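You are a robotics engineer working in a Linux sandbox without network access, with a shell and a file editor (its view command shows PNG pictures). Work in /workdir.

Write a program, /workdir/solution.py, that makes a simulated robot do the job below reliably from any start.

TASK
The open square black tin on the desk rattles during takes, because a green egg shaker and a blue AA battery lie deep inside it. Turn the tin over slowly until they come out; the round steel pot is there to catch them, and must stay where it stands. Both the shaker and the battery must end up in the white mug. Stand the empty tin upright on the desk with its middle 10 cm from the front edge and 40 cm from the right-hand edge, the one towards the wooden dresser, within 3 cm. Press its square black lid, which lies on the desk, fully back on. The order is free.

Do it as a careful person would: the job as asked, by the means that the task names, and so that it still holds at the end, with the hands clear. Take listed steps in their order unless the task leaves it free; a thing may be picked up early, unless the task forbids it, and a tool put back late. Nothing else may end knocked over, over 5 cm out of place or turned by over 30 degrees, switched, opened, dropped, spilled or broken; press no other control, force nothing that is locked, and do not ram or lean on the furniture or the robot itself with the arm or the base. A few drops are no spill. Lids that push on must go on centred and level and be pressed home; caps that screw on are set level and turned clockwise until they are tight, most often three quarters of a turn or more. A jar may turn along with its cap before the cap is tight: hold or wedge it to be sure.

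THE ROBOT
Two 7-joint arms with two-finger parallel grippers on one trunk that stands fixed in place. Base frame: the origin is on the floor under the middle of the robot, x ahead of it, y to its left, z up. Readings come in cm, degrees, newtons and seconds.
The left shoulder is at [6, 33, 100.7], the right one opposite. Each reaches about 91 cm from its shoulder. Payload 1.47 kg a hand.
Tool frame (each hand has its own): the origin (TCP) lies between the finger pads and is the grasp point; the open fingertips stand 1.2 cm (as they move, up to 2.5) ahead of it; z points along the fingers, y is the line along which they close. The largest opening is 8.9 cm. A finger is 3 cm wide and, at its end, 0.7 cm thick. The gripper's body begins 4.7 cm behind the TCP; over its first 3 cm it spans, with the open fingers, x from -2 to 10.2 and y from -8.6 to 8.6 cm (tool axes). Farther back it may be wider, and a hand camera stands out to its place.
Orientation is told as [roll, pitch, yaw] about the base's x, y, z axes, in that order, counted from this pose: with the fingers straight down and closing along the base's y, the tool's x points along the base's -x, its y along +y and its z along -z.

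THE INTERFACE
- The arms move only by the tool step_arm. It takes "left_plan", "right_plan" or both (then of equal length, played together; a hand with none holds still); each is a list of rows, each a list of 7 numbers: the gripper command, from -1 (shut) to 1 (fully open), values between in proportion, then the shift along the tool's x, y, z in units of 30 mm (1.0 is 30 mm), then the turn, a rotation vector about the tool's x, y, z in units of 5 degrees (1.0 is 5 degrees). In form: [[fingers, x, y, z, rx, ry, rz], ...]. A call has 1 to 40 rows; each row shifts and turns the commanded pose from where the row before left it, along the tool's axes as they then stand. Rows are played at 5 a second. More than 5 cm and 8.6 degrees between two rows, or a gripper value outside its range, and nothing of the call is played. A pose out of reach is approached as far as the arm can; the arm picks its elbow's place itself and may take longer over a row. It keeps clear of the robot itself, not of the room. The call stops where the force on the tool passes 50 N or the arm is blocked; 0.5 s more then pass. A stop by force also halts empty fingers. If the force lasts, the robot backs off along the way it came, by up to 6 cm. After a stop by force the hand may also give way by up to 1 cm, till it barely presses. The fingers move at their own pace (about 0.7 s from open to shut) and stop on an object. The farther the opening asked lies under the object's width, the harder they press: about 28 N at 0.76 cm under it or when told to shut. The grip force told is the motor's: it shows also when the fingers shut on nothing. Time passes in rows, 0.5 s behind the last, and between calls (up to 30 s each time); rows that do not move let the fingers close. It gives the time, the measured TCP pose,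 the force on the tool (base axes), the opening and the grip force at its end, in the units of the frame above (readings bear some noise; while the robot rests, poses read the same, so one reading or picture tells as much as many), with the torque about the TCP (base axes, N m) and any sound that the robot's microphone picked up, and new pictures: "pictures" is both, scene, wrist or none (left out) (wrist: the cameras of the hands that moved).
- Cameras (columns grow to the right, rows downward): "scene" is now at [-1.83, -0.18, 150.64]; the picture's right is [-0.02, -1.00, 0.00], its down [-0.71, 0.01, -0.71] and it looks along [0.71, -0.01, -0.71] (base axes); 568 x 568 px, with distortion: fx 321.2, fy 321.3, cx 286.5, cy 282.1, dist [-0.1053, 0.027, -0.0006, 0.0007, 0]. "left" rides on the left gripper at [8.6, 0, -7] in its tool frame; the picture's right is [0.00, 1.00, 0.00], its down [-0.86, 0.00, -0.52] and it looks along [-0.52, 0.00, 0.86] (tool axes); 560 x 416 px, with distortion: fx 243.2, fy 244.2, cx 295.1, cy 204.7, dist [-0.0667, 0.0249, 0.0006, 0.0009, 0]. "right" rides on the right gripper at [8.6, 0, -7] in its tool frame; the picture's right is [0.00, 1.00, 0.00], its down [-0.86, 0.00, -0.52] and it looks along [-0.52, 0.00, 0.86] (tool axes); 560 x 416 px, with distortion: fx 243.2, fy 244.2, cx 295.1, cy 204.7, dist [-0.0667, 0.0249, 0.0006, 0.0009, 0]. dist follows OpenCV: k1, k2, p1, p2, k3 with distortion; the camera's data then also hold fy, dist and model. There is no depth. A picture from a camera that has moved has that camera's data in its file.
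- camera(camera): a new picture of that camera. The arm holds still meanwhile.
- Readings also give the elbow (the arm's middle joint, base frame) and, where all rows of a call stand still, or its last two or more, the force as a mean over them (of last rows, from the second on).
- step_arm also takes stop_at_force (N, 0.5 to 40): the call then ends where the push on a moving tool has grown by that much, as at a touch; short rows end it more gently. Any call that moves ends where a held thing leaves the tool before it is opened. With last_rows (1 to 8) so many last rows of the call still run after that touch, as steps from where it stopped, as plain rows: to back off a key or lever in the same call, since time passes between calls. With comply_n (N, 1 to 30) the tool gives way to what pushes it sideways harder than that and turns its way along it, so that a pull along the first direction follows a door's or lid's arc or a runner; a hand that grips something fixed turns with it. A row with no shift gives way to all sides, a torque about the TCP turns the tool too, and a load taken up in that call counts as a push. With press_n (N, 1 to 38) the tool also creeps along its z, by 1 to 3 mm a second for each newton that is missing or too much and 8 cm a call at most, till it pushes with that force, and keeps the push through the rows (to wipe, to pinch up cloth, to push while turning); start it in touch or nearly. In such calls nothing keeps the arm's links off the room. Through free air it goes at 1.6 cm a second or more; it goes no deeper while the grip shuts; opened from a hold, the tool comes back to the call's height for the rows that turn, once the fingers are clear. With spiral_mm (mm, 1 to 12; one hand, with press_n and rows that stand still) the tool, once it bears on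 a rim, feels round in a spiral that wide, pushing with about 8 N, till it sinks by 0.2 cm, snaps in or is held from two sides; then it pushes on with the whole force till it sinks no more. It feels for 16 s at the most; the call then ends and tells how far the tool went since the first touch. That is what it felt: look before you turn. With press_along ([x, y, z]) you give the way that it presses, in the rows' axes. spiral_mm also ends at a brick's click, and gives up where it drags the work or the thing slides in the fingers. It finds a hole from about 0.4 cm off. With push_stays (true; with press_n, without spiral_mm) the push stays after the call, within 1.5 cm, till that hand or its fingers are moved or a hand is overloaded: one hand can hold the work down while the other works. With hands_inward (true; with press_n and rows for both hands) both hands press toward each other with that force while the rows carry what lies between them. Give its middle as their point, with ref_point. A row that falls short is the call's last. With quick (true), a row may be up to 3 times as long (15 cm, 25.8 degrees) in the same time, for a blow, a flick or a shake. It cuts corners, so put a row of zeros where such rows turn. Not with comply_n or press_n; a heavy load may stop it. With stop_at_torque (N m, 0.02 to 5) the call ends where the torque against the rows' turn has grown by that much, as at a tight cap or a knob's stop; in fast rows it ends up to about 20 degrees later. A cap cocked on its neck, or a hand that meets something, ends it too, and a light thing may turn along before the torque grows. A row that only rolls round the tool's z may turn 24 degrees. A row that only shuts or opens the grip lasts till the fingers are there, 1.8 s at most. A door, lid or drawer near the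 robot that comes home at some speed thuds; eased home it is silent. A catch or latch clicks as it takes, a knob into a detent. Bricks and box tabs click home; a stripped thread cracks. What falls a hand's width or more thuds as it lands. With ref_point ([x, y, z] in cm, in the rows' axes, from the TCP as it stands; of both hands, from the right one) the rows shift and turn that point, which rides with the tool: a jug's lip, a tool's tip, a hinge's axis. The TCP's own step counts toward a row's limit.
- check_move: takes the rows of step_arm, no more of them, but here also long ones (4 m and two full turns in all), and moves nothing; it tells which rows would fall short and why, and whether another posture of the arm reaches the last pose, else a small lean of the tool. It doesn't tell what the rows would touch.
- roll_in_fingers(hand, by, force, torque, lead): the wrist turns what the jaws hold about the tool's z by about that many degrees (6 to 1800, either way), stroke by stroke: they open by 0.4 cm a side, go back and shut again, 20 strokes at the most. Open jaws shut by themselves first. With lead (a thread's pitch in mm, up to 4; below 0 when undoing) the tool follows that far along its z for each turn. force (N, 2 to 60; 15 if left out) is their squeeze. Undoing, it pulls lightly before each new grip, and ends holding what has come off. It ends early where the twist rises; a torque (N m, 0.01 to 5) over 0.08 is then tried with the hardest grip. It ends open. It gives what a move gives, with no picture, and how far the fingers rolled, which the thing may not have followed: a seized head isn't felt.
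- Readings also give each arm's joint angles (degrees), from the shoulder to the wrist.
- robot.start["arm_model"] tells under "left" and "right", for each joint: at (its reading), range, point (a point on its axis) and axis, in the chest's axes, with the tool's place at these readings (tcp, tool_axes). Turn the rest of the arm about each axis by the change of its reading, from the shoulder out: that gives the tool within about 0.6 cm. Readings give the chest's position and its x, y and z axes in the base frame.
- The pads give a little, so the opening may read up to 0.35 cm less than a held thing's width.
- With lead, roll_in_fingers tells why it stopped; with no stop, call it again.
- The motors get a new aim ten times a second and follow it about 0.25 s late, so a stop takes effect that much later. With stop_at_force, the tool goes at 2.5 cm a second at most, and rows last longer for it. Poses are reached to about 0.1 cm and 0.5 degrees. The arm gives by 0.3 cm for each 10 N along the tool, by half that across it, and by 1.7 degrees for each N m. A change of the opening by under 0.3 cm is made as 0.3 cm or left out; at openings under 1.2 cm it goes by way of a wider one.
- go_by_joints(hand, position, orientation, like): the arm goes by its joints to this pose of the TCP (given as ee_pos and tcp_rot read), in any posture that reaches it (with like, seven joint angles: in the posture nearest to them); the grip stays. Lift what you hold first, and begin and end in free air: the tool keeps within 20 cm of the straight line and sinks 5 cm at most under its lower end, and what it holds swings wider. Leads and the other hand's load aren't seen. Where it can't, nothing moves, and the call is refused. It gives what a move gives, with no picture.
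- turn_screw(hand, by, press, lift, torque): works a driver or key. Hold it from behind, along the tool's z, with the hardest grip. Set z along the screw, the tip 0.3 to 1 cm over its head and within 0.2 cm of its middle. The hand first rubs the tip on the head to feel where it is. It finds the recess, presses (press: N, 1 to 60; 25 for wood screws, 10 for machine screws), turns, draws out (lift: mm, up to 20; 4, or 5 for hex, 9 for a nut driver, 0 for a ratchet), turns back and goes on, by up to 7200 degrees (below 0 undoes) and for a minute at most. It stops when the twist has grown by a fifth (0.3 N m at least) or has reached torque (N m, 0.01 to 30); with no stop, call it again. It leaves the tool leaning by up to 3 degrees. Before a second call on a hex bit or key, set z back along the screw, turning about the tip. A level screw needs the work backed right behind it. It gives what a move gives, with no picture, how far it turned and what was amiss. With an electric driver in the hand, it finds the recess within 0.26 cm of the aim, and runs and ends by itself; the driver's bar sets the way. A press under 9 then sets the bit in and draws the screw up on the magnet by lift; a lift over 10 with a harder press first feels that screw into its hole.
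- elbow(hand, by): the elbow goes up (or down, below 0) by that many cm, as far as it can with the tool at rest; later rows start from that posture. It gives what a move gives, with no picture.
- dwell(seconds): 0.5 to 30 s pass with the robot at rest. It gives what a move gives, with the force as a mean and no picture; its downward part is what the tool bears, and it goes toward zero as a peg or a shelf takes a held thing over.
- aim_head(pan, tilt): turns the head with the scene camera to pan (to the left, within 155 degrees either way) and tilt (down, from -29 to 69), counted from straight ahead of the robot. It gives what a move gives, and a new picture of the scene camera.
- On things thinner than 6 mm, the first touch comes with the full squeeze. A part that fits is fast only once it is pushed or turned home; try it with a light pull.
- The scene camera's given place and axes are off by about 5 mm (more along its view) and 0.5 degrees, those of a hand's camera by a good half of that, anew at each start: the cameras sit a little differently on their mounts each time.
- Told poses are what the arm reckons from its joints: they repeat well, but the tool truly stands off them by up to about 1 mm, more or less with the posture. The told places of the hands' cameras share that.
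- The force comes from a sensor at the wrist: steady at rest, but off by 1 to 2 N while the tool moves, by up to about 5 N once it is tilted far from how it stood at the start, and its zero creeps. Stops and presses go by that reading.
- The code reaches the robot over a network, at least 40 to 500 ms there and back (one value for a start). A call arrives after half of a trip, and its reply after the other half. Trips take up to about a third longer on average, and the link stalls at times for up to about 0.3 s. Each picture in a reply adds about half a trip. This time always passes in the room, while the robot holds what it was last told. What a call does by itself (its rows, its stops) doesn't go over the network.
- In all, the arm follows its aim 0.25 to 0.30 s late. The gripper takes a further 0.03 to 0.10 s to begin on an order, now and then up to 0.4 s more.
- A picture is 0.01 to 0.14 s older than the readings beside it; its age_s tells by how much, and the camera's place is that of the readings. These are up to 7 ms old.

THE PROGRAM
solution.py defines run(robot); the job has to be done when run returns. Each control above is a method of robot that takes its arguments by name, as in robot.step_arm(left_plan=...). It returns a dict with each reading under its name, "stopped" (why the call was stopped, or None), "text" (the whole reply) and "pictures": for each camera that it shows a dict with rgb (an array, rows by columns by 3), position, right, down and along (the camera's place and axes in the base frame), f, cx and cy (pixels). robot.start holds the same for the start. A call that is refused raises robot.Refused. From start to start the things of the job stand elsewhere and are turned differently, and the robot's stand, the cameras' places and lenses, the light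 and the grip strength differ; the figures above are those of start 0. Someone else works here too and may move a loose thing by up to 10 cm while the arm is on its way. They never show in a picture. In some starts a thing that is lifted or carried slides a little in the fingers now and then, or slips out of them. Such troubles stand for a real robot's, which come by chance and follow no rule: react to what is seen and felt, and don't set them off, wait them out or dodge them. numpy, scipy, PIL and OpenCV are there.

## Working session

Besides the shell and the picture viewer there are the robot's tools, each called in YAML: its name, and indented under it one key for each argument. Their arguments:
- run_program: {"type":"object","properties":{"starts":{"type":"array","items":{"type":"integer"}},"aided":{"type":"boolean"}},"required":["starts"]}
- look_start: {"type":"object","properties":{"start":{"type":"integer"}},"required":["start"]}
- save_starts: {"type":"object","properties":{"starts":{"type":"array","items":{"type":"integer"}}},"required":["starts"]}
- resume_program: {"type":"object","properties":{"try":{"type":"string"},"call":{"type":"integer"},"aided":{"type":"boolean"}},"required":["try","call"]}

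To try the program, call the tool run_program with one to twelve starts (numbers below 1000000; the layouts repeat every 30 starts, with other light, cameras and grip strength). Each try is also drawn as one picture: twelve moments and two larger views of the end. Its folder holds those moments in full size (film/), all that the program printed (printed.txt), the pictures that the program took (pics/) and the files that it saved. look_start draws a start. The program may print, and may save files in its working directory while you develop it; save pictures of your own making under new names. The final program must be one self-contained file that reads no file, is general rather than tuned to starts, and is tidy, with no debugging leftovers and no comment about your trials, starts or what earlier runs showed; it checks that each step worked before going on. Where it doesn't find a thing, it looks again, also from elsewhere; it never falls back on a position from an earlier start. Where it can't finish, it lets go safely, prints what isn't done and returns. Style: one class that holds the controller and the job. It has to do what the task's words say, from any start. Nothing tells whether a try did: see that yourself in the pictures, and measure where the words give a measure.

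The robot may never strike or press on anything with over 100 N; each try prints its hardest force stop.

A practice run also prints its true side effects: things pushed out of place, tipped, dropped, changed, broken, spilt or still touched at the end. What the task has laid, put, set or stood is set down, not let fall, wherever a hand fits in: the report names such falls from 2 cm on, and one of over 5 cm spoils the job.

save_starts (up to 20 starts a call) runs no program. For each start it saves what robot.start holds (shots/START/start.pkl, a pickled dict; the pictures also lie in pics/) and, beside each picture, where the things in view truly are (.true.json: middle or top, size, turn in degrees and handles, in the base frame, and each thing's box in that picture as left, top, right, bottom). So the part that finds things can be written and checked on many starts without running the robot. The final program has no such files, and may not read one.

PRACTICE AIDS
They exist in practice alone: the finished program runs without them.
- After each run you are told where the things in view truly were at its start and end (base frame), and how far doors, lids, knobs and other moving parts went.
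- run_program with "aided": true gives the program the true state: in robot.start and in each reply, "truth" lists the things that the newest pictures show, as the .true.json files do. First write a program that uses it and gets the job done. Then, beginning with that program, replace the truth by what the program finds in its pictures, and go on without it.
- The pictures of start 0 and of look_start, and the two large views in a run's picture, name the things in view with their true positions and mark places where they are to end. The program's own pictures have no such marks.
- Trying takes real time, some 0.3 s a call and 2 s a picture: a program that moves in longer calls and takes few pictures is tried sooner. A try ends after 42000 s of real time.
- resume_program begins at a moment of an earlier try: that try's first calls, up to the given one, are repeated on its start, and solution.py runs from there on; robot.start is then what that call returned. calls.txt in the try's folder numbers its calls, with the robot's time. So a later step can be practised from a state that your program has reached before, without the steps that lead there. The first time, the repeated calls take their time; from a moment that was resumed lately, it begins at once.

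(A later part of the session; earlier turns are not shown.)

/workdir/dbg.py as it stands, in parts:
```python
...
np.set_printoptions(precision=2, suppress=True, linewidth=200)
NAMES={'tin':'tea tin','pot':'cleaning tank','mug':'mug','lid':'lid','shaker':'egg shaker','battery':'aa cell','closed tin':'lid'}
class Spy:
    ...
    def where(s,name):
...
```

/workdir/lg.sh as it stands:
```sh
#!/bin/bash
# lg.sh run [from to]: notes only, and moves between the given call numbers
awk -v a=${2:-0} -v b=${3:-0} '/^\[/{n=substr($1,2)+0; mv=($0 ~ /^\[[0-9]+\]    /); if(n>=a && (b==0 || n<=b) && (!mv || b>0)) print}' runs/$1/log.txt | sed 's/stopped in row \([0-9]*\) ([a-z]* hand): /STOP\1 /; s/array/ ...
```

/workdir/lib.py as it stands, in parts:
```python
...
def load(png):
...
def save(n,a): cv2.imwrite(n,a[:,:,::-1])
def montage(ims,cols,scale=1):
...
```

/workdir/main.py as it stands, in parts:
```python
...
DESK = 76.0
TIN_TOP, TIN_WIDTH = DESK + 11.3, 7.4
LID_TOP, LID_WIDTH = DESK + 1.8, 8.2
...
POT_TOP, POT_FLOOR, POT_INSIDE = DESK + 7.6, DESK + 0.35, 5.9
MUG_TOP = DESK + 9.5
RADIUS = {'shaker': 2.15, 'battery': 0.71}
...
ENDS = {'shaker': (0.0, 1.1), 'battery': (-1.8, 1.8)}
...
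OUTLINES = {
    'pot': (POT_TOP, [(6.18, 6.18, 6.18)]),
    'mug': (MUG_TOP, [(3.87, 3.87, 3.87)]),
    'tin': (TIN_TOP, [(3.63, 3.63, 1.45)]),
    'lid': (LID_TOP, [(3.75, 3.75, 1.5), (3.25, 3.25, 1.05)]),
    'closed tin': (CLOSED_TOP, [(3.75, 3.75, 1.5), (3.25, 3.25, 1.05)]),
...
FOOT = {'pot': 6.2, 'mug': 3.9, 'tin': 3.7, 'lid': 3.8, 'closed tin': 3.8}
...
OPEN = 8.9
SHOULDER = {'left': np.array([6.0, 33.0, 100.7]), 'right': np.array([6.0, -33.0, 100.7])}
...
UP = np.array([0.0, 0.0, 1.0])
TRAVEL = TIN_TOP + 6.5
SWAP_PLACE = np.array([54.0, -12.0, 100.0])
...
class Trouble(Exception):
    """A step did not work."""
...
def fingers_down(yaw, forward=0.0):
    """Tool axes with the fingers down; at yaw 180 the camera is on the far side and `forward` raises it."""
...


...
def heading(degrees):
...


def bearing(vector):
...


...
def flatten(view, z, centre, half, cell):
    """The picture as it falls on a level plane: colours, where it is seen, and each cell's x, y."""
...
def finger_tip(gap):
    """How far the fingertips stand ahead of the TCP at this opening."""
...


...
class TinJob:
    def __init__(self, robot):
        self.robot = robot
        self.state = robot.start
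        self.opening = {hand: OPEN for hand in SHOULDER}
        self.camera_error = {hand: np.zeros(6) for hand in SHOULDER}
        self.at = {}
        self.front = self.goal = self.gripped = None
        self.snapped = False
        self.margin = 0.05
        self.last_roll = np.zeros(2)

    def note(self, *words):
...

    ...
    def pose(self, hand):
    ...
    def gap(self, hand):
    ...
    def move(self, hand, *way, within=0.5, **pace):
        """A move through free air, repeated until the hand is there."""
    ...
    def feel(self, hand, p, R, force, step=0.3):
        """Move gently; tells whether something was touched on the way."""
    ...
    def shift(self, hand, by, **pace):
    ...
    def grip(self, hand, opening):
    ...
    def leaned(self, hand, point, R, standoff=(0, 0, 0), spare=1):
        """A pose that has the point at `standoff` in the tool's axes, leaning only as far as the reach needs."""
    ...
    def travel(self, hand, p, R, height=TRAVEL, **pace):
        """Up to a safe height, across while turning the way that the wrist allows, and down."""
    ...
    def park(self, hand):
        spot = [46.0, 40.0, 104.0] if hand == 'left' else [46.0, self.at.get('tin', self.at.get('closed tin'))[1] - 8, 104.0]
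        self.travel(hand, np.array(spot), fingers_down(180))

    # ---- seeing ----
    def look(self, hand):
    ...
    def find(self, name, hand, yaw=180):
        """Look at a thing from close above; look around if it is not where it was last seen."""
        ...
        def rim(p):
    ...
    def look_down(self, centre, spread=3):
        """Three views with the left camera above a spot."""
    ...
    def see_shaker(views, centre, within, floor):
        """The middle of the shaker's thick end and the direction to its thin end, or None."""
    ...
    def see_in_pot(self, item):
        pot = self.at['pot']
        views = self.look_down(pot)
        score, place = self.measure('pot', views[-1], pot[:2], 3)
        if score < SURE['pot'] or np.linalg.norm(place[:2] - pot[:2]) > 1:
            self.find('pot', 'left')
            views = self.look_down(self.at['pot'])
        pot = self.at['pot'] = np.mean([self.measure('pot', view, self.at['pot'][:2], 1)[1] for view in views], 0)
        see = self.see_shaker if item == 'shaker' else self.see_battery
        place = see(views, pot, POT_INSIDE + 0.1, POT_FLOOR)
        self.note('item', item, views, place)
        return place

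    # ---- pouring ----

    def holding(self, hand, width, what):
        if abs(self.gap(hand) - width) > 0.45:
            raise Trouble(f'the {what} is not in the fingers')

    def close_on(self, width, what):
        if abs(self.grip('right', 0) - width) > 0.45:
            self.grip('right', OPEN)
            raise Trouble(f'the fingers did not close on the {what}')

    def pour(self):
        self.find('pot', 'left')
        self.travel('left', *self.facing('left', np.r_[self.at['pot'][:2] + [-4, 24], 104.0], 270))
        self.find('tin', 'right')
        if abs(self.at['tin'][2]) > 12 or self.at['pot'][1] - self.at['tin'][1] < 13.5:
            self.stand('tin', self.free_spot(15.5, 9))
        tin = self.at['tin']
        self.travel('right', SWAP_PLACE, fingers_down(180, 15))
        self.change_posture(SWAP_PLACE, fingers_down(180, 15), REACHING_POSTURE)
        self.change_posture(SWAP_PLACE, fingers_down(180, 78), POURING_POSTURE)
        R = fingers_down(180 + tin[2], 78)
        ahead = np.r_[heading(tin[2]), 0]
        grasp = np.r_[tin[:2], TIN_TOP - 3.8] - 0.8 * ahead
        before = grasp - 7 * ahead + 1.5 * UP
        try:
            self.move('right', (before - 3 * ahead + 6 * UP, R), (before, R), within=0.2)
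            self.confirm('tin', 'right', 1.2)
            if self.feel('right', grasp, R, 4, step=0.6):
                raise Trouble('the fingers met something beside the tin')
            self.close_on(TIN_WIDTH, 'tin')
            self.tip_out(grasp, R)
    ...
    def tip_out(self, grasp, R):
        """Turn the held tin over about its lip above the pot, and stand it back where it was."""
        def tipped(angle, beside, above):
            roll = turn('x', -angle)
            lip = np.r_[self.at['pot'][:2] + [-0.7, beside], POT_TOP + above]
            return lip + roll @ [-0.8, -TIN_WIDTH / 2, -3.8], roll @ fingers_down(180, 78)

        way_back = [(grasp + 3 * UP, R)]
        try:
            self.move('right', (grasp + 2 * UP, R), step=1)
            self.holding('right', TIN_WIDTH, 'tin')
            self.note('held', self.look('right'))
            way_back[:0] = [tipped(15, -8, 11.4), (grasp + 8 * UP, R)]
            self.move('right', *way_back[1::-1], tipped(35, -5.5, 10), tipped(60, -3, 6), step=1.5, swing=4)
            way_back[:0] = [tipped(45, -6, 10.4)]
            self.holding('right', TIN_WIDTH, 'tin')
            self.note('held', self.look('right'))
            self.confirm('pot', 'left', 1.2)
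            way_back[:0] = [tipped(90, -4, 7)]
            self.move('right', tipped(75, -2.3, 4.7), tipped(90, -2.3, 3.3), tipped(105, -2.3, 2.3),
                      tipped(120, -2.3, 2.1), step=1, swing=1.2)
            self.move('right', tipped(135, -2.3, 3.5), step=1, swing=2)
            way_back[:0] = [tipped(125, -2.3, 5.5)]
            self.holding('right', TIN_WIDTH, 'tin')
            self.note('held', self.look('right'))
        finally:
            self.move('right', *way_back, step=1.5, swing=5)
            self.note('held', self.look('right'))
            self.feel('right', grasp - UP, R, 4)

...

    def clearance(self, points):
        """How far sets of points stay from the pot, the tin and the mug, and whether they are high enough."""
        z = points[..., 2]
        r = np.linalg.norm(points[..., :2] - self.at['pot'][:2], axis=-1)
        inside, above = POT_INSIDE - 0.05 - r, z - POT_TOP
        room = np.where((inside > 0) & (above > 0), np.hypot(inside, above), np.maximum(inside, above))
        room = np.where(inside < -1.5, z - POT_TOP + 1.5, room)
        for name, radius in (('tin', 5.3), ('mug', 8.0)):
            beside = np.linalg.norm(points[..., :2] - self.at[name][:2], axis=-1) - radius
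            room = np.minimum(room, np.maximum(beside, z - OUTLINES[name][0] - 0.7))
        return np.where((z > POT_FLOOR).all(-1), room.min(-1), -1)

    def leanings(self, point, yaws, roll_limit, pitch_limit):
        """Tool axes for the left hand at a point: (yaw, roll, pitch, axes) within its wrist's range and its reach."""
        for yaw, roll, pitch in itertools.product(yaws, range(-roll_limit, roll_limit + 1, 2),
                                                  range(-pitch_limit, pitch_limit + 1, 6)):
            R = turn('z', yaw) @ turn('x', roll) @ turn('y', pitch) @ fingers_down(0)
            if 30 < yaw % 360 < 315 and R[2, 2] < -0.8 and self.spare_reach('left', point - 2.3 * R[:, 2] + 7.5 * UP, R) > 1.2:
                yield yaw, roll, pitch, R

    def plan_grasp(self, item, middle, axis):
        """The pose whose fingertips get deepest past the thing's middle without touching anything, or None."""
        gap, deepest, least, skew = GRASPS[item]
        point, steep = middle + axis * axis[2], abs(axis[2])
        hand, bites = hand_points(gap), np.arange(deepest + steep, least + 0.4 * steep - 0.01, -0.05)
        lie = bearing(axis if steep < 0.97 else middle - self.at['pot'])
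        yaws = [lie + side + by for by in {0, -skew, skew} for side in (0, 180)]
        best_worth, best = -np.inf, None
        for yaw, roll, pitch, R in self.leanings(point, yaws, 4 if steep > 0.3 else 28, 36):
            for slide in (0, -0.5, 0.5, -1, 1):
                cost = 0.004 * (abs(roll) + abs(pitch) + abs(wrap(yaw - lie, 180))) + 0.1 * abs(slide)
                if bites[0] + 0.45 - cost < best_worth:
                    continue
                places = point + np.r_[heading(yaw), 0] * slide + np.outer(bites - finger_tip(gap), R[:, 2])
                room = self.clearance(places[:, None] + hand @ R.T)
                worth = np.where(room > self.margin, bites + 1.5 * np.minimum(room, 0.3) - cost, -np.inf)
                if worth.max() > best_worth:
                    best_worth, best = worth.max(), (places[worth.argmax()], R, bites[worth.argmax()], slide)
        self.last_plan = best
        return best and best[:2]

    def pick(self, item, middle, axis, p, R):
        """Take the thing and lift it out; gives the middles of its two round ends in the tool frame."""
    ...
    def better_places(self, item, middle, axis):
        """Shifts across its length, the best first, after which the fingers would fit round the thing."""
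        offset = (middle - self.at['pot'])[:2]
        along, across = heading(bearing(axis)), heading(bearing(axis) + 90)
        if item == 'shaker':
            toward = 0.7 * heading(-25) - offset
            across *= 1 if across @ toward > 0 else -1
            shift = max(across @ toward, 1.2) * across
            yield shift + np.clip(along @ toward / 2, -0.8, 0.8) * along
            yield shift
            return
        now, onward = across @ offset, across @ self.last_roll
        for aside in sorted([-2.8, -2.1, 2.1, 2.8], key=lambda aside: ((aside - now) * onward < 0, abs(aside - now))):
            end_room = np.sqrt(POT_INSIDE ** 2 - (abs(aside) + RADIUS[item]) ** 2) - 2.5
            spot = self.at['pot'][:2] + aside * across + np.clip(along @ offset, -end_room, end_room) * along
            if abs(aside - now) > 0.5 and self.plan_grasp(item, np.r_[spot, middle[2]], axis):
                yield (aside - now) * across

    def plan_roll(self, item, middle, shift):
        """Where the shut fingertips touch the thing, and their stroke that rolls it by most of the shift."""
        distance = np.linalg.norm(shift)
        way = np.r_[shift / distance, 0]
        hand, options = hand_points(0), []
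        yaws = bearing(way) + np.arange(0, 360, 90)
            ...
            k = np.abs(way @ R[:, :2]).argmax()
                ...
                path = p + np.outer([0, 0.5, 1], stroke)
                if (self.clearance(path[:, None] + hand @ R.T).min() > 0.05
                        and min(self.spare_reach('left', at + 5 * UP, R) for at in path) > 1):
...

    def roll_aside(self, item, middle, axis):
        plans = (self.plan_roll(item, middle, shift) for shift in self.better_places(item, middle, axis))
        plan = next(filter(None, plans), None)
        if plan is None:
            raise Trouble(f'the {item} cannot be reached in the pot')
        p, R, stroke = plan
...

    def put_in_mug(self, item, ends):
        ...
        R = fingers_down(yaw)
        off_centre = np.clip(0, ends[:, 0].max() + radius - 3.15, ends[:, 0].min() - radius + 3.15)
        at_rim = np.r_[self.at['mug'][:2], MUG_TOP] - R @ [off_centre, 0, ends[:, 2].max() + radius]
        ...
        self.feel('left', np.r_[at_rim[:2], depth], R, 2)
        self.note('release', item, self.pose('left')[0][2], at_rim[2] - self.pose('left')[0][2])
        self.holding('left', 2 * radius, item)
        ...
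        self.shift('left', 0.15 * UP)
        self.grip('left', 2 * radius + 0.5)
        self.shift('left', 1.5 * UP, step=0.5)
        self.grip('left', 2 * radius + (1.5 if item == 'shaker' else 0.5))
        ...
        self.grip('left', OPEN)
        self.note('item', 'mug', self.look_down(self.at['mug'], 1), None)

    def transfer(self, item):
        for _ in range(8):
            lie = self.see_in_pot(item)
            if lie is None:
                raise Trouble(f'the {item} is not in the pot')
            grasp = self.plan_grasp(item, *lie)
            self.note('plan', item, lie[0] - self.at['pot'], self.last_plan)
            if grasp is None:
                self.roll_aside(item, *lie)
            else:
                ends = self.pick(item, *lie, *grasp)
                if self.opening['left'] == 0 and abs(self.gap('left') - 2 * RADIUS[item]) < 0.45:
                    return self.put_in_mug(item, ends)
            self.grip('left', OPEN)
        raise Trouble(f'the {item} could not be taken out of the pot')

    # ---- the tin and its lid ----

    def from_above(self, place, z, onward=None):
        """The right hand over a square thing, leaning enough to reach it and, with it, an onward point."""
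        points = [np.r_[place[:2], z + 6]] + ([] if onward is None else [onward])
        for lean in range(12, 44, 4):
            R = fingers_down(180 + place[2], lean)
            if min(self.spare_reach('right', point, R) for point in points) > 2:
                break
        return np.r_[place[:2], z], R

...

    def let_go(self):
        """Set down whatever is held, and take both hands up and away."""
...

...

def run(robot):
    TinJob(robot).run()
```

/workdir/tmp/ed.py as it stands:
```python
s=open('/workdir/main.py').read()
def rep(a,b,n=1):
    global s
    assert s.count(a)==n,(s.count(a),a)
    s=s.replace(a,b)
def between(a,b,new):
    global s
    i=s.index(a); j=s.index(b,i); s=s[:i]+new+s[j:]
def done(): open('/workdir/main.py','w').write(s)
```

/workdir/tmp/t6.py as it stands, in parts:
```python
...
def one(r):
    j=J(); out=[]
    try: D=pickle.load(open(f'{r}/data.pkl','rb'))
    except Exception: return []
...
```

View /workdir/tmp/a.png

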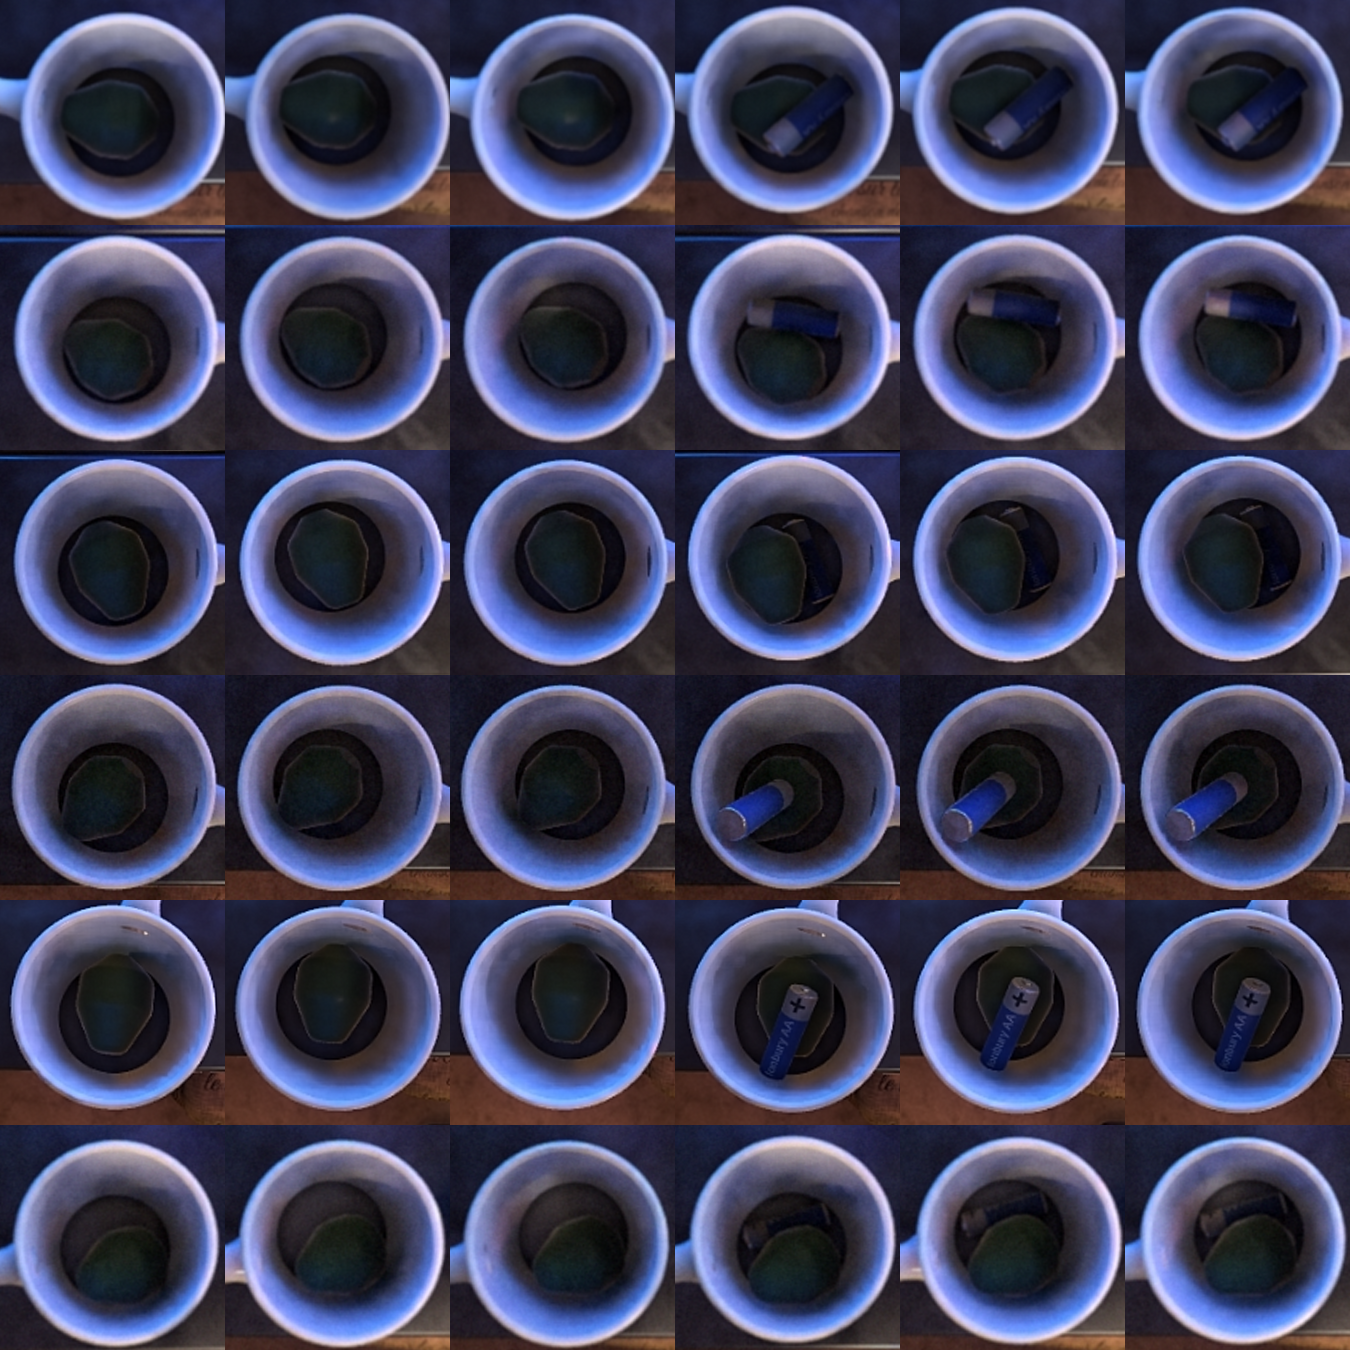

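```bash
cd /workdir && cat > tmp/t7.py <<'E'
import sys; sys.path.insert(0,'/workdir')
from lib import *
import main as M
np.set_printoptions(precision=2,suppress=True,linewidth=200)
from scipy import ndimage
ims=[]
for r in sys.argv[1:]:
  for d in [d for d in pickle.load(open(f'{r}/data.pkl','rb')) if d['tag']=='item mug']:
    mug=d['at']['mug']; T=d['truth']
    e=M.TinJob.see_shaker(d['views'],mug,3.6,76.4)
    tot=0
    for v in d['views']:
      im,seen,g=M.flatten(v,79.5,mug[:2],4,0.06); tot=tot+im/3
    im=cv2.GaussianBlur(tot,(0,0),2); R,G,B=np.moveaxis(im,-1,0); rr=np.linalg.norm(g-mug[:2],axis=-1)
    wall=np.median(im[(rr>3.4)&(rr<4)],0)
    blue=(B-np.maximum(R,G))/(B+10)
    ins=rr<2.8
    print(r[5:],e and e[0]-T['egg shaker']['centre'],wall,np.percentile(blue[ins],[50,85,95]),T['aa cell']['centre'][2])
    ims.append(np.clip(blue*ins*400,0,255).astype(np.uint8)[::-1,::-1,None].repeat(3,2))
save('tmp/a.png',montage(ims,6,1))
E
python tmp/t7.py runs/020*; for r in 018_start12 019_start14; do python - <<E
import pickle
D=pickle.load(open('/workdir/runs/$r/data.pkl','rb')); print(D[-1]['truth']['aa cell'])
E
done
```

```text
020_start17 None [ 68.03  69.59 100.47] [0.12 0.23 0.35] 77.1
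020_start17 None [59.88 58.02 79.48] [0.25 0.45 0.54] 81.3
020_start18 None [60.33 59.06 85.31] [0.05 0.23 0.26] 77.1
020_start18 None [60.1  57.74 84.16] [0.14 0.47 0.56] 79.6
020_start20 None [58.16 58.45 82.6 ] [0.13 0.23 0.28] 77.1
020_start20 None [58.02 55.53 78.69] [0.14 0.27 0.46] 77.4
020_start21 None [53.01 49.26 65.49] [0.01 0.19 0.23] 78.9
020_start21 None [48.04 44.25 58.  ] [0.01 0.51 0.62] 83.3
020_start22 None [65.68 58.58 72.9 ] [0.07 0.2  0.24] 77.1
020_start22 None [61.13 53.97 65.12] [0.08 0.49 0.57] 81.1
020_start23 None [59.05 58.78 82.81] [-0.03  0.07  0.17] 77.1
020_start23 None [54.26 58.75 86.41] [0.01 0.17 0.33] 77.4
{'name': 'aa cell', 'centre': [68.5, 36.3, 83.2], 'size': [5.0, 1.4, 1.4], 'yaw': -121.0, 'tilt': 99, 'foot_top_z': [80.6, 85.9], 'free': True, 'n': 201}
{'name': 'aa cell', 'centre': [66.3, 40.5, 82.7], 'size': [5.0, 1.4, 1.4], 'yaw': -59.0, 'tilt': 117, 'foot_top_z': [80.1, 85.3], 'free': True, 'n': 194}
```

```bash
cd /workdir && cat > tmp/t7.py <<'E'
import sys; sys.path.insert(0,'/workdir')
from lib import *
import main as M
np.set_printoptions(precision=2,suppress=True,linewidth=200)
from scipy import ndimage
ims=[]
for r in sys.argv[1:]:
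  for d in [d for d in pickle.load(open(f'{r}/data.pkl','rb')) if d['tag']=='item mug']:
    mug=d['at']['mug']; T=d['truth']
    tot=0
    for v in d['views']:
      im,seen,g=M.flatten(v,78.7,mug[:2],4,0.06); tot=tot+im/3
    im=cv2.GaussianBlur(tot,(0,0),2); R,G,B=np.moveaxis(im,-1,0); rr=np.linalg.norm(g-mug[:2],axis=-1)
    green=(G-(0.7*R+0.3*B))/(G+10); blue=(B-np.maximum(R,G))/(B+10)
    ins=rr<3.5
    m=(green>0.04)&ins
    print(r[5:],np.percentile(green[ins],[10,50,85,95]),round(m.sum()*.0036,1),g[m].mean(0)-T['egg shaker']['centre'][:2],np.array(T['egg shaker']['centre'][:2])-mug[:2], round(((blue>0.32)&(green<0)&(rr<3)).sum()*.0036,1))
    ims.append(np.hstack([np.clip(128+x*ins*k,0,255).astype(np.uint8)[::-1,::-1,None].repeat(3,2) for x,k in ((green,600),(blue-0.25,400))]))
save('tmp/a.png',montage(ims,4,1))
E
python tmp/t7.py runs/020*
```

```text
020_start17 [-0.16 -0.06  0.14  0.16] 14.3 [0.02 0.03] [0.08 0.19] 2.0
020_start17 [-0.19 -0.11  0.1   0.13] 8.2 [0.48 0.81] [0.32 0.39] 8.7
020_start18 [-0.18 -0.11  0.11  0.13] 11.3 [-0.12 -0.16] [-0.36  0.39] 0.0
020_start18 [-0.22 -0.12  0.11  0.13] 11.2 [-0.1  -0.14] [-0.81  0.42] 5.6
020_start20 [-0.2  -0.09  0.11  0.14] 12.8 [0.12 0.1 ] [-0.12 -0.08] 0.8
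020_start20 [-0.21 -0.08  0.12  0.14] 13.1 [0.06 0.06] [-0.36  0.88] 3.4
020_start21 [-0.19 -0.11  0.12  0.15] 11.6 [ 0.36 -0.05] [-0.31  0.63] 0.0
020_start21 [-0.22 -0.15  0.02  0.1 ] 4.6 [ 1.14 -0.52] [-0.3   0.46] 6.1
020_start22 [-0.19 -0.1   0.09  0.11] 11.5 [-0.01  0.25] [ 0.83 -0.07] 0.0
020_start22 [-0.21 -0.14 -0.02  0.06] 3.0 [1.25 0.56] [ 0.62 -0.37] 5.9
020_start23 [-0.14 -0.08  0.14  0.18] 14.0 [-0.01  0.08] [-1.3  -0.54] 0.0
020_start23 [-0.15 -0.08  0.16  0.19] 14.6 [ 0.05 -0.01] [-1.37 -0.32] 1.5
```

View /workdir/tmp/a.png

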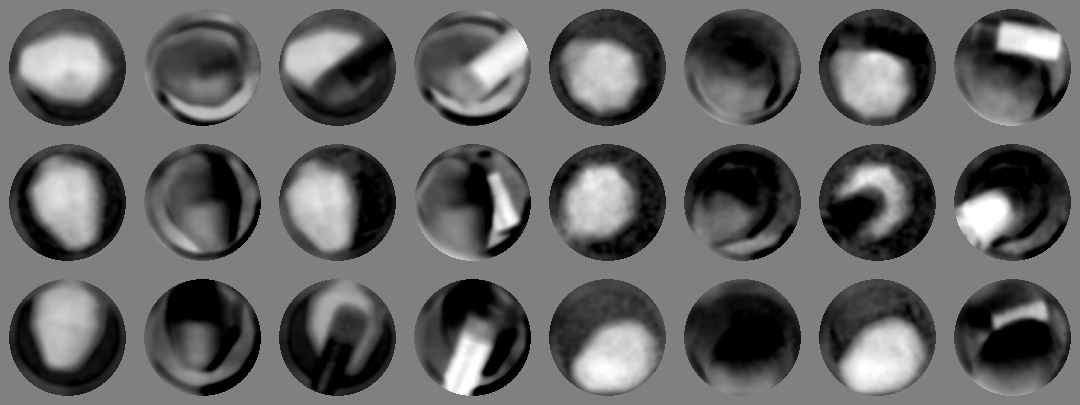

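```bash
cd /workdir && cp main.py tmp/main_v3.py && python - <<'E'
exec(open('tmp/ed.py').read())
rep("""        self.front = self.goal = self.gripped = None
        self.snapped = False
""","""        self.front = self.goal = self.gripped = None
        self.room_in_mug, self.blue_in_mug = np.zeros(2), 0.0
        self.snapped = self.poured_again = False
""")
rep("""        self.note('item', 'mug', self.look_down(self.at['mug'], 1), None)
""","")
# seeing
rep("""        self.note('item', item, views, place)
        return place
""","""        self.note('item', item, views, place)
        return place

    def see_on_desk(self, item):
        see = self.see_shaker if item == 'shaker' else self.see_battery
        midway = (self.at['pot'][1] + self.at['mug'][1]) / 2
        for aside in (0, 12, -12, 24, -24):
            spot = np.array([self.front + 9, midway + aside])
            views = self.look_down(spot)
            place = see(views, spot, 11, DESK)
            self.note('item', item, views, place)
            if place:
                return see(self.look_down(place[0]), place[0], 4, DESK)
        return None

    def see_in_mug(self, item):
        \"\"\"The shaker shows as green in the mug, and the battery as more blue than there was with the shaker alone.\"\"\"
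        self.find('mug', 'left')
        mug, cell = self.at['mug'][:2], 0.06
        views = self.look_down(mug, 1)
        images, _, grids = zip(*[flatten(view, DESK + 2.7, mug, 3.5, cell) for view in views])
        r, g, b = np.moveaxis(cv2.GaussianBlur(np.mean(images, 0), (0, 0), 2), -1, 0)
        offsets = grids[0] - mug
        radii = np.linalg.norm(offsets, axis=-1)
        green = ((g - 0.7 * r - 0.3 * b) / (g + 10) > 0.04) & (radii < 3.5)
        blue = np.sum(((b - np.maximum(r, g)) / (b + 10) > 0.32) & ~green & (radii < 3)) * cell ** 2
        self.note('in mug', item, green.sum() * cell ** 2, blue)
        self.note('item', 'mug', views, None)
        if item == 'battery':
            return blue > self.blue_in_mug + 1
        room = ndimage.distance_transform_edt(~green) * (radii < 2.3)
        self.room_in_mug, self.blue_in_mug = offsets[np.unravel_index(room.argmax(), room.shape)], blue
        return green.sum() * cell ** 2 > 4
""")
# pour
rep("""            self.grip('right', OPEN)
            self.move('right', (before, R), (before - 3 * ahead + 6 * UP, R), (SWAP_PLACE, fingers_down(180, 78)))
""","""            self.grip('right', OPEN)
            back = np.r_[before[:2], max(before[2], self.pose('right')[0][2])]
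            self.move('right', (back, R), (back - 3 * ahead + 6 * UP, R), (SWAP_PLACE, fingers_down(180, 78)))
""")
rep("""        way_back = [(grasp + 3 * UP, R)]
        try:
            self.move('right', (grasp + 2 * UP, R), step=1)
            self.holding('right', TIN_WIDTH, 'tin')
            self.note('held', self.look('right'))
            way_back[:0] = [tipped(15, -8, 11.4), (grasp + 8 * UP, R)]
            self.move('right', *way_back[1::-1], tipped(35, -5.5, 10), tipped(60, -3, 6), step=1.5, swing=4)
            way_back[:0] = [tipped(45, -6, 10.4)]
""","""        way_back = [(grasp + 8 * UP, R)]
        try:
            self.move('right', *way_back, step=1)
            self.holding('right', TIN_WIDTH, 'tin')
            self.note('held', self.look('right'))
            way_back[:0] = [tipped(15, -8, 11.4)]
            self.move('right', way_back[0], tipped(35, -5.5, 10), tipped(60, -3, 6), step=1.5, swing=4)
            way_back[:0] = [tipped(45, -6, 10.4)]
""")
rep("""            self.note('held', self.look('right'))
            self.feel('right', grasp - UP, R, 4)
""","""            self.note('held', self.look('right'))
            if self.gap('right') > TIN_WIDTH / 2:
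                self.feel('right', grasp - UP, R, 4, step=0.4)
""")
between("    def clearance(self","    def leanings(",'''    def in_pot(self, point):
        return np.linalg.norm(point[:2] - self.at['pot'][:2]) < POT_INSIDE

    def clearance(self, points, in_pot):
        """How far sets of points stay from the pot, the tin and the mug; negative if they are too low."""
        z = points[..., 2]
        r = np.linalg.norm(points[..., :2] - self.at['pot'][:2], axis=-1)
        inside, above = POT_INSIDE - 0.05 - r, z - POT_TOP
        if in_pot:
            room = np.where((inside > 0) & (above > 0), np.hypot(inside, above), np.maximum(inside, above))
            room = np.where(inside < -1.5, above + 1.5, room)
        else:
            room = np.maximum(r - FOOT['pot'] - 0.2, above)
        for name, radius in (('tin', 5.3), ('mug', 8.0 if in_pot else 4.4)):
            beside = np.linalg.norm(points[..., :2] - self.at[name][:2], axis=-1) - radius
            room = np.minimum(room, np.maximum(beside, z - OUTLINES[name][0] - 0.7))
        return np.where((z > (POT_FLOOR if in_pot else DESK)).all(-1), room.min(-1), -1)

''')
rep("room = self.clearance(places[:, None] + hand @ R.T)","room = self.clearance(places[:, None] + hand @ R.T, self.in_pot(middle))")
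rep("self.clearance(path[:, None] + hand @ R.T).min() > 0.05","self.clearance(path[:, None] + hand @ R.T, self.in_pot(middle)).min() > 0.05")
rep("""        along, across = heading(bearing(axis)), heading(bearing(axis) + 90)
        if item == 'shaker':
""","""        along, across = heading(bearing(axis)), heading(bearing(axis) + 90)
        if not self.in_pot(middle):
            for aside in (1.5, -1.5, 3, -3):
                if self.plan_grasp(item, middle + np.r_[aside * across, 0], axis):
                    yield aside * across
            return
        if item == 'shaker':
""")
rep("cannot be reached in the pot","cannot be reached")
between("        off_centre = np.clip(0","        self.note('release'","""        lower = ends[ends[:, 2].argmax()]
        if item == 'battery' and np.ptp(ends[:, 2]) > 2.75:
            # An upright battery goes into the gap beside the shaker, from just above the rim.
            spot, depth = self.at['mug'][:2] + self.room_in_mug - (R @ lower)[:2], -0.3
        else:
            # The fingers fit into the mug with the battery, but with the shaker only their very tips do.
            off_centre = np.clip(0, ends[:, 0].max() + radius - 3.15, ends[:, 0].min() - radius + 3.15)
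            spot, depth = self.at['mug'][:2] - off_centre * R[:2, 0], 0.7 if item == 'shaker' else 3.8
        self.move('left', (np.r_[spot, MUG_TOP + lower[2] + radius + 1.5], R), within=0.15, step=2)
        self.holding('left', 2 * radius, item)
        self.note('carry', item, self.look('left'))
        self.feel('left', np.r_[spot, MUG_TOP + finger_tip(2 * radius) - depth], R, 2)
""")
rep("self.pose('left')[0][2], at_rim[2] - self.pose('left')[0][2])","self.pose('left')[0][2], ends.ravel(), depth)")
between("    def transfer(self","    # ---- the tin and its lid",'''    def transfer(self, item):
        for _ in range(8):
            lie = self.see_in_pot(item)
            if lie is None and self.see_in_mug(item):
                return
            lie = lie or self.see_on_desk(item)
            if lie is None:
                if not self.poured_again:
                    self.poured_again = True
                    self.pour()
                raise Trouble(f'the {item} was not found')
            grasp = self.plan_grasp(item, *lie)
            self.note('plan', item, lie[0] - self.at['pot'], self.last_plan)
            if grasp is None:
                self.roll_aside(item, *lie)
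            else:
                ends = self.pick(item, *lie, *grasp)
                if self.opening['left'] == 0 and abs(self.gap('left') - 2 * RADIUS[item]) < 0.45:
                    self.put_in_mug(item, ends)
                    # The battery, felt in the fingers until let go inside the mug, may hide under the shaker.
                    if item == 'battery' or self.see_in_mug(item):
                        return
            self.grip('left', OPEN)
        raise Trouble(f'the {item} could not be picked up')

''')
between("    def let_go(self","def run(robot)",'''    def let_go(self, hand):
        """Set down whatever the hand holds, and take it up and away."""
        p, R = self.pose(hand)
        if self.opening[hand] == 0 and self.gap(hand) > 1:
            if hand == 'left':
                spot = np.r_[self.at['pot'][:2], POT_FLOOR + 4]
            elif 'lid' in self.at and self.gap(hand) > (TIN_WIDTH + LID_WIDTH) / 2:
                spot, R = np.r_[self.at['lid'][:2], LID_TOP], self.gripped
            else:
                spot = np.r_[p[:2], TIN_TOP - 5]
            if np.linalg.norm(spot[:2] - p[:2]) > 1:
                self.travel(hand, np.r_[spot[:2], TRAVEL - 2], R, height=TRAVEL - 2)
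            self.feel(hand, spot, R, 3)
            self.grip(hand, min(self.gap(hand) + 0.7, OPEN))
        p, R = self.pose(hand)
        self.move(hand, self.leaned(hand, np.r_[p[:2], max(p[2], TRAVEL)], R), step=1.5, within=2)
        self.grip(hand, OPEN)
        self.park(hand)

    def works(self, step, *arguments):
        try:
            step(*arguments)
        except (Trouble, self.robot.Refused) as trouble:
            print(f'Trouble: {trouble}.')
            self.note('TROUBLE', trouble)
            return False
        return True

    def clear_hands(self):
        for hand in SHOULDER:
            any(self.works(self.let_go, hand) for _ in range(3))

    def attempt(self, step, *arguments):
        for _ in range(6):
            if self.works(step, *arguments):
                return True
            self.clear_hands()
        return False

    def run(self):
        steps = [('find the things', self.look_around),
                 ('empty the tin into the pot', self.pour),
                 ('put the shaker in the mug', self.transfer, 'shaker'),
                 ('put the battery in the mug', self.transfer, 'battery'),
                 ('put the lid on the tin', self.fit_lid),
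                 ('press the lid home', self.press_lid),
                 ('stand the tin in its place', self.settle_tin)]
        not_done, blocked = [], False
        for what, step, *arguments in steps:
            if blocked or not self.attempt(step, *arguments):
                not_done.append(what)
                blocked = blocked or step != self.transfer
        self.clear_hands()
        print('Not done: ' + '; '.join(not_done) + '.' if not_done else 'Done.')


''')
rep("""        spot = [46.0, 40.0, 104.0] if hand == 'left' else [46.0, self.at.get('tin', self.at.get('closed tin'))[1] - 8, 104.0]
        self.travel(hand, np.array(spot), fingers_down(180))
""","""        y = 40 if hand == 'left' else -15 if self.goal is None else self.goal[1] - 12
        self.travel(hand, np.array([46.0, y, 104.0]), fingers_down(180))
""")
done()
E
grep -n "state=dict" dbg.py | cut -c1-50; cat > tmp/mc.py <<'E'
import sys,glob,json,pickle; sys.path.insert(0,'/workdir')
import numpy as np, main as M
from multiprocessing import Pool
np.set_printoptions(precision=1,suppress=True,linewidth=200)
class J(M.TinJob):
    def __init__(s): s.margin=.05; s.last_roll=np.zeros(2)
L=[]
for k in range(30):
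    T={}
    for f in glob.glob(f'shots/{k}/**/*.true.json',recursive=True):
        d=json.load(open(f)); d=d if isinstance(d,list) else d.get('things',d.get('truth'))
        for t in d: T[t['name']]=t
    if all(n in T for n in('tea tin','cleaning tank','mug')): L.append((k,{a:np.r_[T[b]['centre'][:2],0] for a,b in(('tin','tea tin'),('pot','cleaning tank'),('mug','mug'))}))
def one(seed):
    rng=np.random.default_rng(seed); k,at=L[seed%len(L)]; j=J(); j.at=at; pot=at['pot'][:2]
    kind=rng.choice(['lie','wall','stand','lean','egg'],p=[.2,.35,.15,.1,.2]); item='shaker' if kind=='egg' else 'battery'
    a=rng.uniform(0,360); yaw=rng.uniform(0,360); ax=np.r_[M.heading(yaw),0]
    if kind in('lie','wall'):
        for r in (np.arange(5.2,0,-.05) if kind=='wall' else np.arange(rng.uniform(0,4),-.1,-.05)):
            c=r*M.heading(a)
            if np.hypot(abs(c@ax[:2])+2.5,abs(c@M.heading(yaw+90))+.71)<5.9: break
        m=np.r_[pot+c,M.POT_FLOOR+.71]
    elif kind=='stand': m=np.r_[pot+rng.uniform(2,5.15)*M.heading(a),M.POT_FLOOR+2.5]; ax=M.UP
    elif kind=='lean':
        s=np.radians(rng.uniform(45,85)); ax=np.r_[M.heading(a)*np.cos(s),np.sin(s)]
        m=np.r_[pot+(5.9-2.5*np.cos(s)-.71*np.sin(s))*M.heading(a),M.POT_FLOOR+2.5*np.sin(s)+.71*np.cos(s)]
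    else: m=np.r_[pot+rng.uniform(2,3.7)*M.heading(a),M.POT_FLOOR+2.15]
    m0=m[:2]-pot
    for n in range(6):
        if j.plan_grasp(item,m,ax): return kind,n,None
        plan=next(filter(None,(j.plan_roll(item,m,s) for s in j.better_places(item,m,ax))),None)
        if plan is None: break
        j.last_roll=plan[2][:2]*(item=='battery'); m=m+np.r_[plan[2][:2]/2,0]
    return kind,-1,(k,pot,m0,m[:2]-pot,round(yaw%180),n)
if __name__=='__main__':
    print(len(L),sorted(round(a['pot'][0]) for k,a in L))
    with Pool(2) as p: R=p.map(one,range(int(sys.argv[1])))
    for kind in ['lie','wall','stand','lean','egg']: print(kind,np.bincount([n+1 for k,n,_ in R if k==kind]))
    for r in R:
        if r[1]<0: print(r[0],*r[2])
E
time python tmp/mc.py 300
```

```text
58:        s.DATA.append(dict(tag=tag,views=views,
30 [56, 56, 57, 57, 58, 61, 62, 62, 62, 62, 63, 63, 64, 64, 64, 64, 64, 64, 64, 64, 66, 67, 67, 68, 68, 69, 69, 70, 71, 72]
lie [ 2 15 29]
wall [20 35 27  4  3  1  3]
stand [ 1 53  1]
lean [ 1 30]
egg [ 0 36 39]
wall 2 [64.1  4.2] [-1.   3.1] [-3.8  1.9] 113 5
wall 6 [69.2  4. ] [-1.8  2.7] [-2.5  2. ] 133 5
wall 5 [64.  11.2] [-3.2  0.9] [-1.8  3.8] 157 5
wall 8 [57.6 10.2] [0.  3.3] [3.3 2.6] 79 5
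wall 18 [69.5  7.7] [-2.7 -1.9] [-3.1  2.3] 5 5
lean 20 [66.9 11.4] [ 2.5 -4.3] [ 2.5 -4.3] 17 0
wall 24 [62.1  3. ] [-3.3 -0.4] [-1.3 -3.9] 29 5
wall 0 [64.5  6.4] [3.3 0.6] [2.1 3.7] 20 5
wall 15 [63.6 14.7] [1.9 2.7] [-0.7  4.2] 59 5
wall 28 [62.1 12. ] [-1.  -3.2] [-3.8 -1.9] 68 5
stand 7 [69.1 13. ] [-4.6  2.1] [-4.6  2.1] 7 0
wall 9 [62. 11.] [-3.  -1.3] [-2.9 -3. ] 4 5
lie 7 [69.1 13. ] [0.8 3.2] [-1.6  2.5] 108 5
lie 22 [56.5  7.8] [2.6 2.1] [-0.3  4.2] 53 5
wall 23 [67.6 13.6] [ 3.3 -0.5] [3.1 2.9] 2 5
wall 5 [64.  11.2] [ 1.6 -2.9] [ 4.2 -0.7] 130 5
wall 7 [69.1 13. ] [ 2.1 -2.5] [4.3 0.2] 142 5
wall 11 [63.  13.3] [-0.6 -3.3] [ 2.5 -3.4] 86 5
wall 12 [65.9 11.9] [-0.9 -3.2] [ 2.2 -3.7] 80 5
wall 25 [61.1 14.1] [3.  1.4] [ 3.9 -0.7] 24 5
wall 6 [69.2  4. ] [-1.4  3. ] [1.7 3.6] 102 3
wall 10 [67.7 11.6] [-1.8 -2.7] [-3.9  1.2] 27 5
wall 13 [63.6  8.4] [-2.2 -2.5] [-4.1  0.9] 30 5
wall 26 [57.4  6.9] [-3.2  0.8] [-1.2  4. ] 149 5
real	7m51.006s
user	15m8.075s
sys	0m2.271s
```

```bash
cd /workdir && python - <<'E'
s=open('tmp/mc.py').read()
s=s.replace("m=m+np.r_[plan[2][:2]/2,0]\n","""m=m+np.r_[plan[2][:2]/2,0]
        if kind in('lie','wall'):
            o=m[:2]-pot; al=M.heading(yaw); ac=M.heading(yaw+90); er=np.sqrt(max(5.9**2-(abs(o@ac)+.71)**2,6.25))-2.5
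            m[:2]=pot+(o@ac)*ac+np.clip(o@al,-er,er)*al
""").replace("    m0=m[:2]-pot\n","    m0=m[:2]-pot\n    if kind not in sys.argv[2]: return kind,0,None\n").replace("(k,pot,m0","(seed,k,pot,m0")
open('tmp/mc.py','w').write(s)
E
time python tmp/mc.py 300 wall,lie
```

```text
30 [56, 56, 57, 57, 58, 61, 62, 62, 62, 62, 63, 63, 64, 64, 64, 64, 64, 64, 64, 64, 66, 67, 67, 68, 68, 69, 69, 70, 71, 72]
lie [ 0 15 31]
wall [ 0 35 48  4  5  1]
stand [ 0 55]
lean [ 0 31]
egg [ 0 75]
real	2m56.243s
user	5m34.084s
sys	0m0.140s
```

```bash
cd /workdir && python - <<'E'
exec(open('tmp/ed.py').read())
rep("""        plans = (self.plan_roll(item, middle, shift) for shift in self.better_places(item, middle, axis))
        plan = next(filter(None, plans), None)
""","""        \"\"\"Roll the thing to where the fingers fit round it; an upright battery is tipped over instead.\"\"\"
        if abs(axis[2]) > 0.5:
            middle = middle + ENDS[item][1] * axis * np.sign(axis[2])
            shifts = [1.2 * heading(bearing(self.at['pot'] - middle) + by) for by in (0, -45, 45)]
        else:
            shifts = self.better_places(item, middle, axis)
        plan = next(filter(None, (self.plan_roll(item, middle, shift) for shift in shifts)), None)
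""")
done()
E
W=130 ./lg.sh 020_start21 | grep -E "item|plan|release"; W=130 ./lg.sh 020_start20 | grep -E "item|plan|release|lifted"
```

```text
[63] item shaker (([ 0.26, -0.51, 0.2 ]), 90) true [ -2.6 -2.1 -167. ] 78.3 115 pot err [0.05 0.06]
[63] plan shaker [-2.4 -2.67 78.5 ] None
[77] item shaker (([ 0.25, -0.29, 0.2 ]), 124) true [ -0.9 -1. 152. ] 78.3 114 pot err [0.06 0.05]
[77] plan shaker [-0.7 -1.34 78.5 ] (([ 6., 0., 124.]), 0.4, 0.5)
[89] release shaker 87.19 2.35
[102] item mug None true [ -2.32 20.88 -99. ] 80.7 0 pot err [0.06 0.05]
[108] item battery (([ 0.04, 0.08, -0.04]), -179) true [ -1.6 3.2 -91. ] 78.9 90 pot err [0.06 0.05]
[108] plan battery [-1.62 3.22 78.86] (([ 0., 0., 117.]), 1.5, -0.5)
[120] release battery 85.52 4.51
[133] item mug None true [ -2.32 20.88 -99. ] 80.7 0 pot err [0.06 0.05]
[63] item shaker (([-0.02, 0.22, 0.2 ]), 82) true [ 1.6 -3. 154. ] 78.3 115 pot err [0.1 0.13]
[63] plan shaker [ 1.48 -2.91 78.5 ] None
[77] item shaker (([-0.1 , 0.17, 0.2 ]), 80) true [ 1.2 -2.8 142. ] 78.3 115 pot err [0.09 0.13]
[77] plan shaker [ 1.01 -2.76 78.5 ] (([-4., 6., 98.]), 0.4, 1)
[83] lifted shaker 4.67
[89] release shaker 87.2 2.53
[102] item mug None true [ -2.9 15.6 -90. ] 80.7 0 pot err [0.09 0.13]
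[108] item battery (([ 0. , 0.09, -0.04]), 7) true [-0.9 3.8 5. ] 77.1 12 pot err [0.11 0.12]
[108] plan battery [-1.01 3.77 77.06] None
[122] item battery (([-0.02, 0.04, -0.04]), 7) true [-0.8 3.3 6. ] 77.1 90 pot err [0.11 0.1 ]
[122] plan battery [-0.93 3.24 77.06] (([ -20., 0., -173.]), 0.1, 0)
[128] lifted battery 1.4
[134] release battery 84.2 4.44
[147] item mug None true [ -2.9 15.6 -90. ] 80.7 0 pot err [0.11 0.1 ]
```

```bash
cd /workdir && python - <<'E'
exec(open('tmp/ed.py').read())
rep("""        if abs(self.gap(hand) - width) > 0.45:
            raise Trouble(f'the {what} is not in the fingers')""","""        if abs(self.gap(hand) - width) > 0.65:
            raise Trouble(f'the {what} is not in the fingers')""")
rep("abs(self.gap('left') - 2 * RADIUS[item]) < 0.45:","abs(self.gap('left') - 2 * RADIUS[item]) < 0.65:")
rep("""        self.grip('left', 2 * radius + 0.5)
        self.shift('left', 1.5 * UP, step=0.5)""","""        self.grip('left', max(2 * radius + 0.5, self.gap('left') + 0.35))
        self.shift('left', 1.5 * UP, step=0.5)""")
done()
E
python mk.py 020_start21 102 "job.see_in_mug('shaker'); job.note('room',job.room_in_mug); job.transfer('battery'); job.note('seen',job.see_in_mug('battery'))"
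```

```text
(no output)
```

resume_program:
  try: "020_start21"
  call: 102
  aided: true

```text
start 21: the program ran to its end; ended at 278 s after 41 calls; force stops 0; side effects: none; picture: runs/021_start21/film.png
truly, at the start (base frame, cm): tea tin middle [67.0, -12.0, 81.6], turned -90.0 degrees; cleaning tank middle [64.0, 11.3, 79.8], turned -95.0 degrees; mug middle [61.5, 30.2, 80.7], turned -98.0 degrees; acoustic guitar d string tuning peg middle [42.9, -40.3, 112.4], turned to 0.0 degrees (shut -720.0, open 720.0); acoustic guitar a string tuning peg middle [41.9, -39.9, 108.4], turned to 0.0 degrees (shut -720.0, open 720.0); acoustic guitar low e tuning peg middle [41.0, -39.4, 104.5], turned to 0.0 degrees (shut -720.0, open 720.0); acoustic guitar g string tuning peg middle [38.5, -50.8, 112.3], turned to -0.0 degrees (shut -720.0, open 720.0); acoustic guitar b string tuning peg middle [37.5, -50.3, 108.4], turned to -0.0 degrees (shut -720.0, open 720.0); acoustic guitar high e tuning peg middle [36.6, -49.9, 104.4], turned to -0.0 degrees (shut -720.0, open 720.0)
truly, at the end (base frame, cm): tea tin middle [67.0, -12.0, 81.6], turned -90.0 degrees; cleaning tank middle [64.0, 11.4, 79.8], turned -95.0 degrees; desk top top [64.5, 8.5, 76.0], turned -90.0 degrees; egg shaker middle [61.7, 32.9, 78.6], turned 156.0 degrees; mug middle [61.4, 30.4, 80.7], turned -99.0 degrees; aa cell middle [61.3, 29.5, 79.2], turned 99.0 degrees; acoustic guitar low e tuning peg middle [41.0, -39.4, 104.5], turned to 0.0 degrees (shut -720.0, open 720.0); acoustic guitar a string tuning peg middle [41.9, -39.9, 108.4], turned to 0.0 degrees (shut -720.0, open 720.0); acoustic guitar d string tuning peg middle [42.9, -40.3, 112.4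], turned to 0.0 degrees (shut -720.0, open 720.0); acoustic guitar high e tuning peg middle [36.6, -49.9, 104.4], turned to -0.0 degrees (shut -720.0, open 720.0); acoustic guitar b string tuning peg middle [37.5, -50.3, 108.4], turned to -0.0 degrees (shut -720.0, open 720.0); acoustic guitar g string tuning peg middle [38.5, -50.8, 112.3], turned to -0.0 degrees (shut -720.0, open 720.0); lid middle [68.0, -24.0, 76.9], turned -90.0 degrees; desk pull-out board middle [79.0, 10.0, 71.7], slid to 0.0 (shut 0.0, open 26.0); laptop cooling pad middle [89.6, 46.8, 77.2], turned -69.0 degrees; laptop middle [90.8, 47.2, 79.1], turned -69.0 degrees
truly, parts that move: acoustic guitar d string tuning peg turns from -720 (shut) to 720 (open) degrees: 0 at the start, 0 to 0 on the way, 0 at the end; acoustic guitar a string tuning peg turns from -720 (shut) to 720 (open) degrees: 0 at the start, 0 to 0 on the way, 0 at the end; acoustic guitar low e tuning peg turns from -720 (shut) to 720 (open) degrees: 0 at the start, 0 to 0 on the way, 0 at the end; acoustic guitar g string tuning peg turns from -720 (shut) to 720 (open) degrees: -0 at the start, -0 to -0 on the way, -0 at the end; acoustic guitar b string tuning peg turns from -720 (shut) to 720 (open) degrees: -0 at the start, -0 to -0 on the way, -0 at the end; acoustic guitar high e tuning peg turns from -720 (shut) to 720 (open) degrees: -0 at the start, -0 to -0 on the way, -0 at the end; fader controller new button slides from 0 (shut) to 2 (open) mm: -0 at the start, -0 to -0 on the way, -0 at the end; fader controller loop button slides from 0 (shut) to 2 (open) mm: -0 at the start, -0 to -0 on the way, -0 at the end
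```

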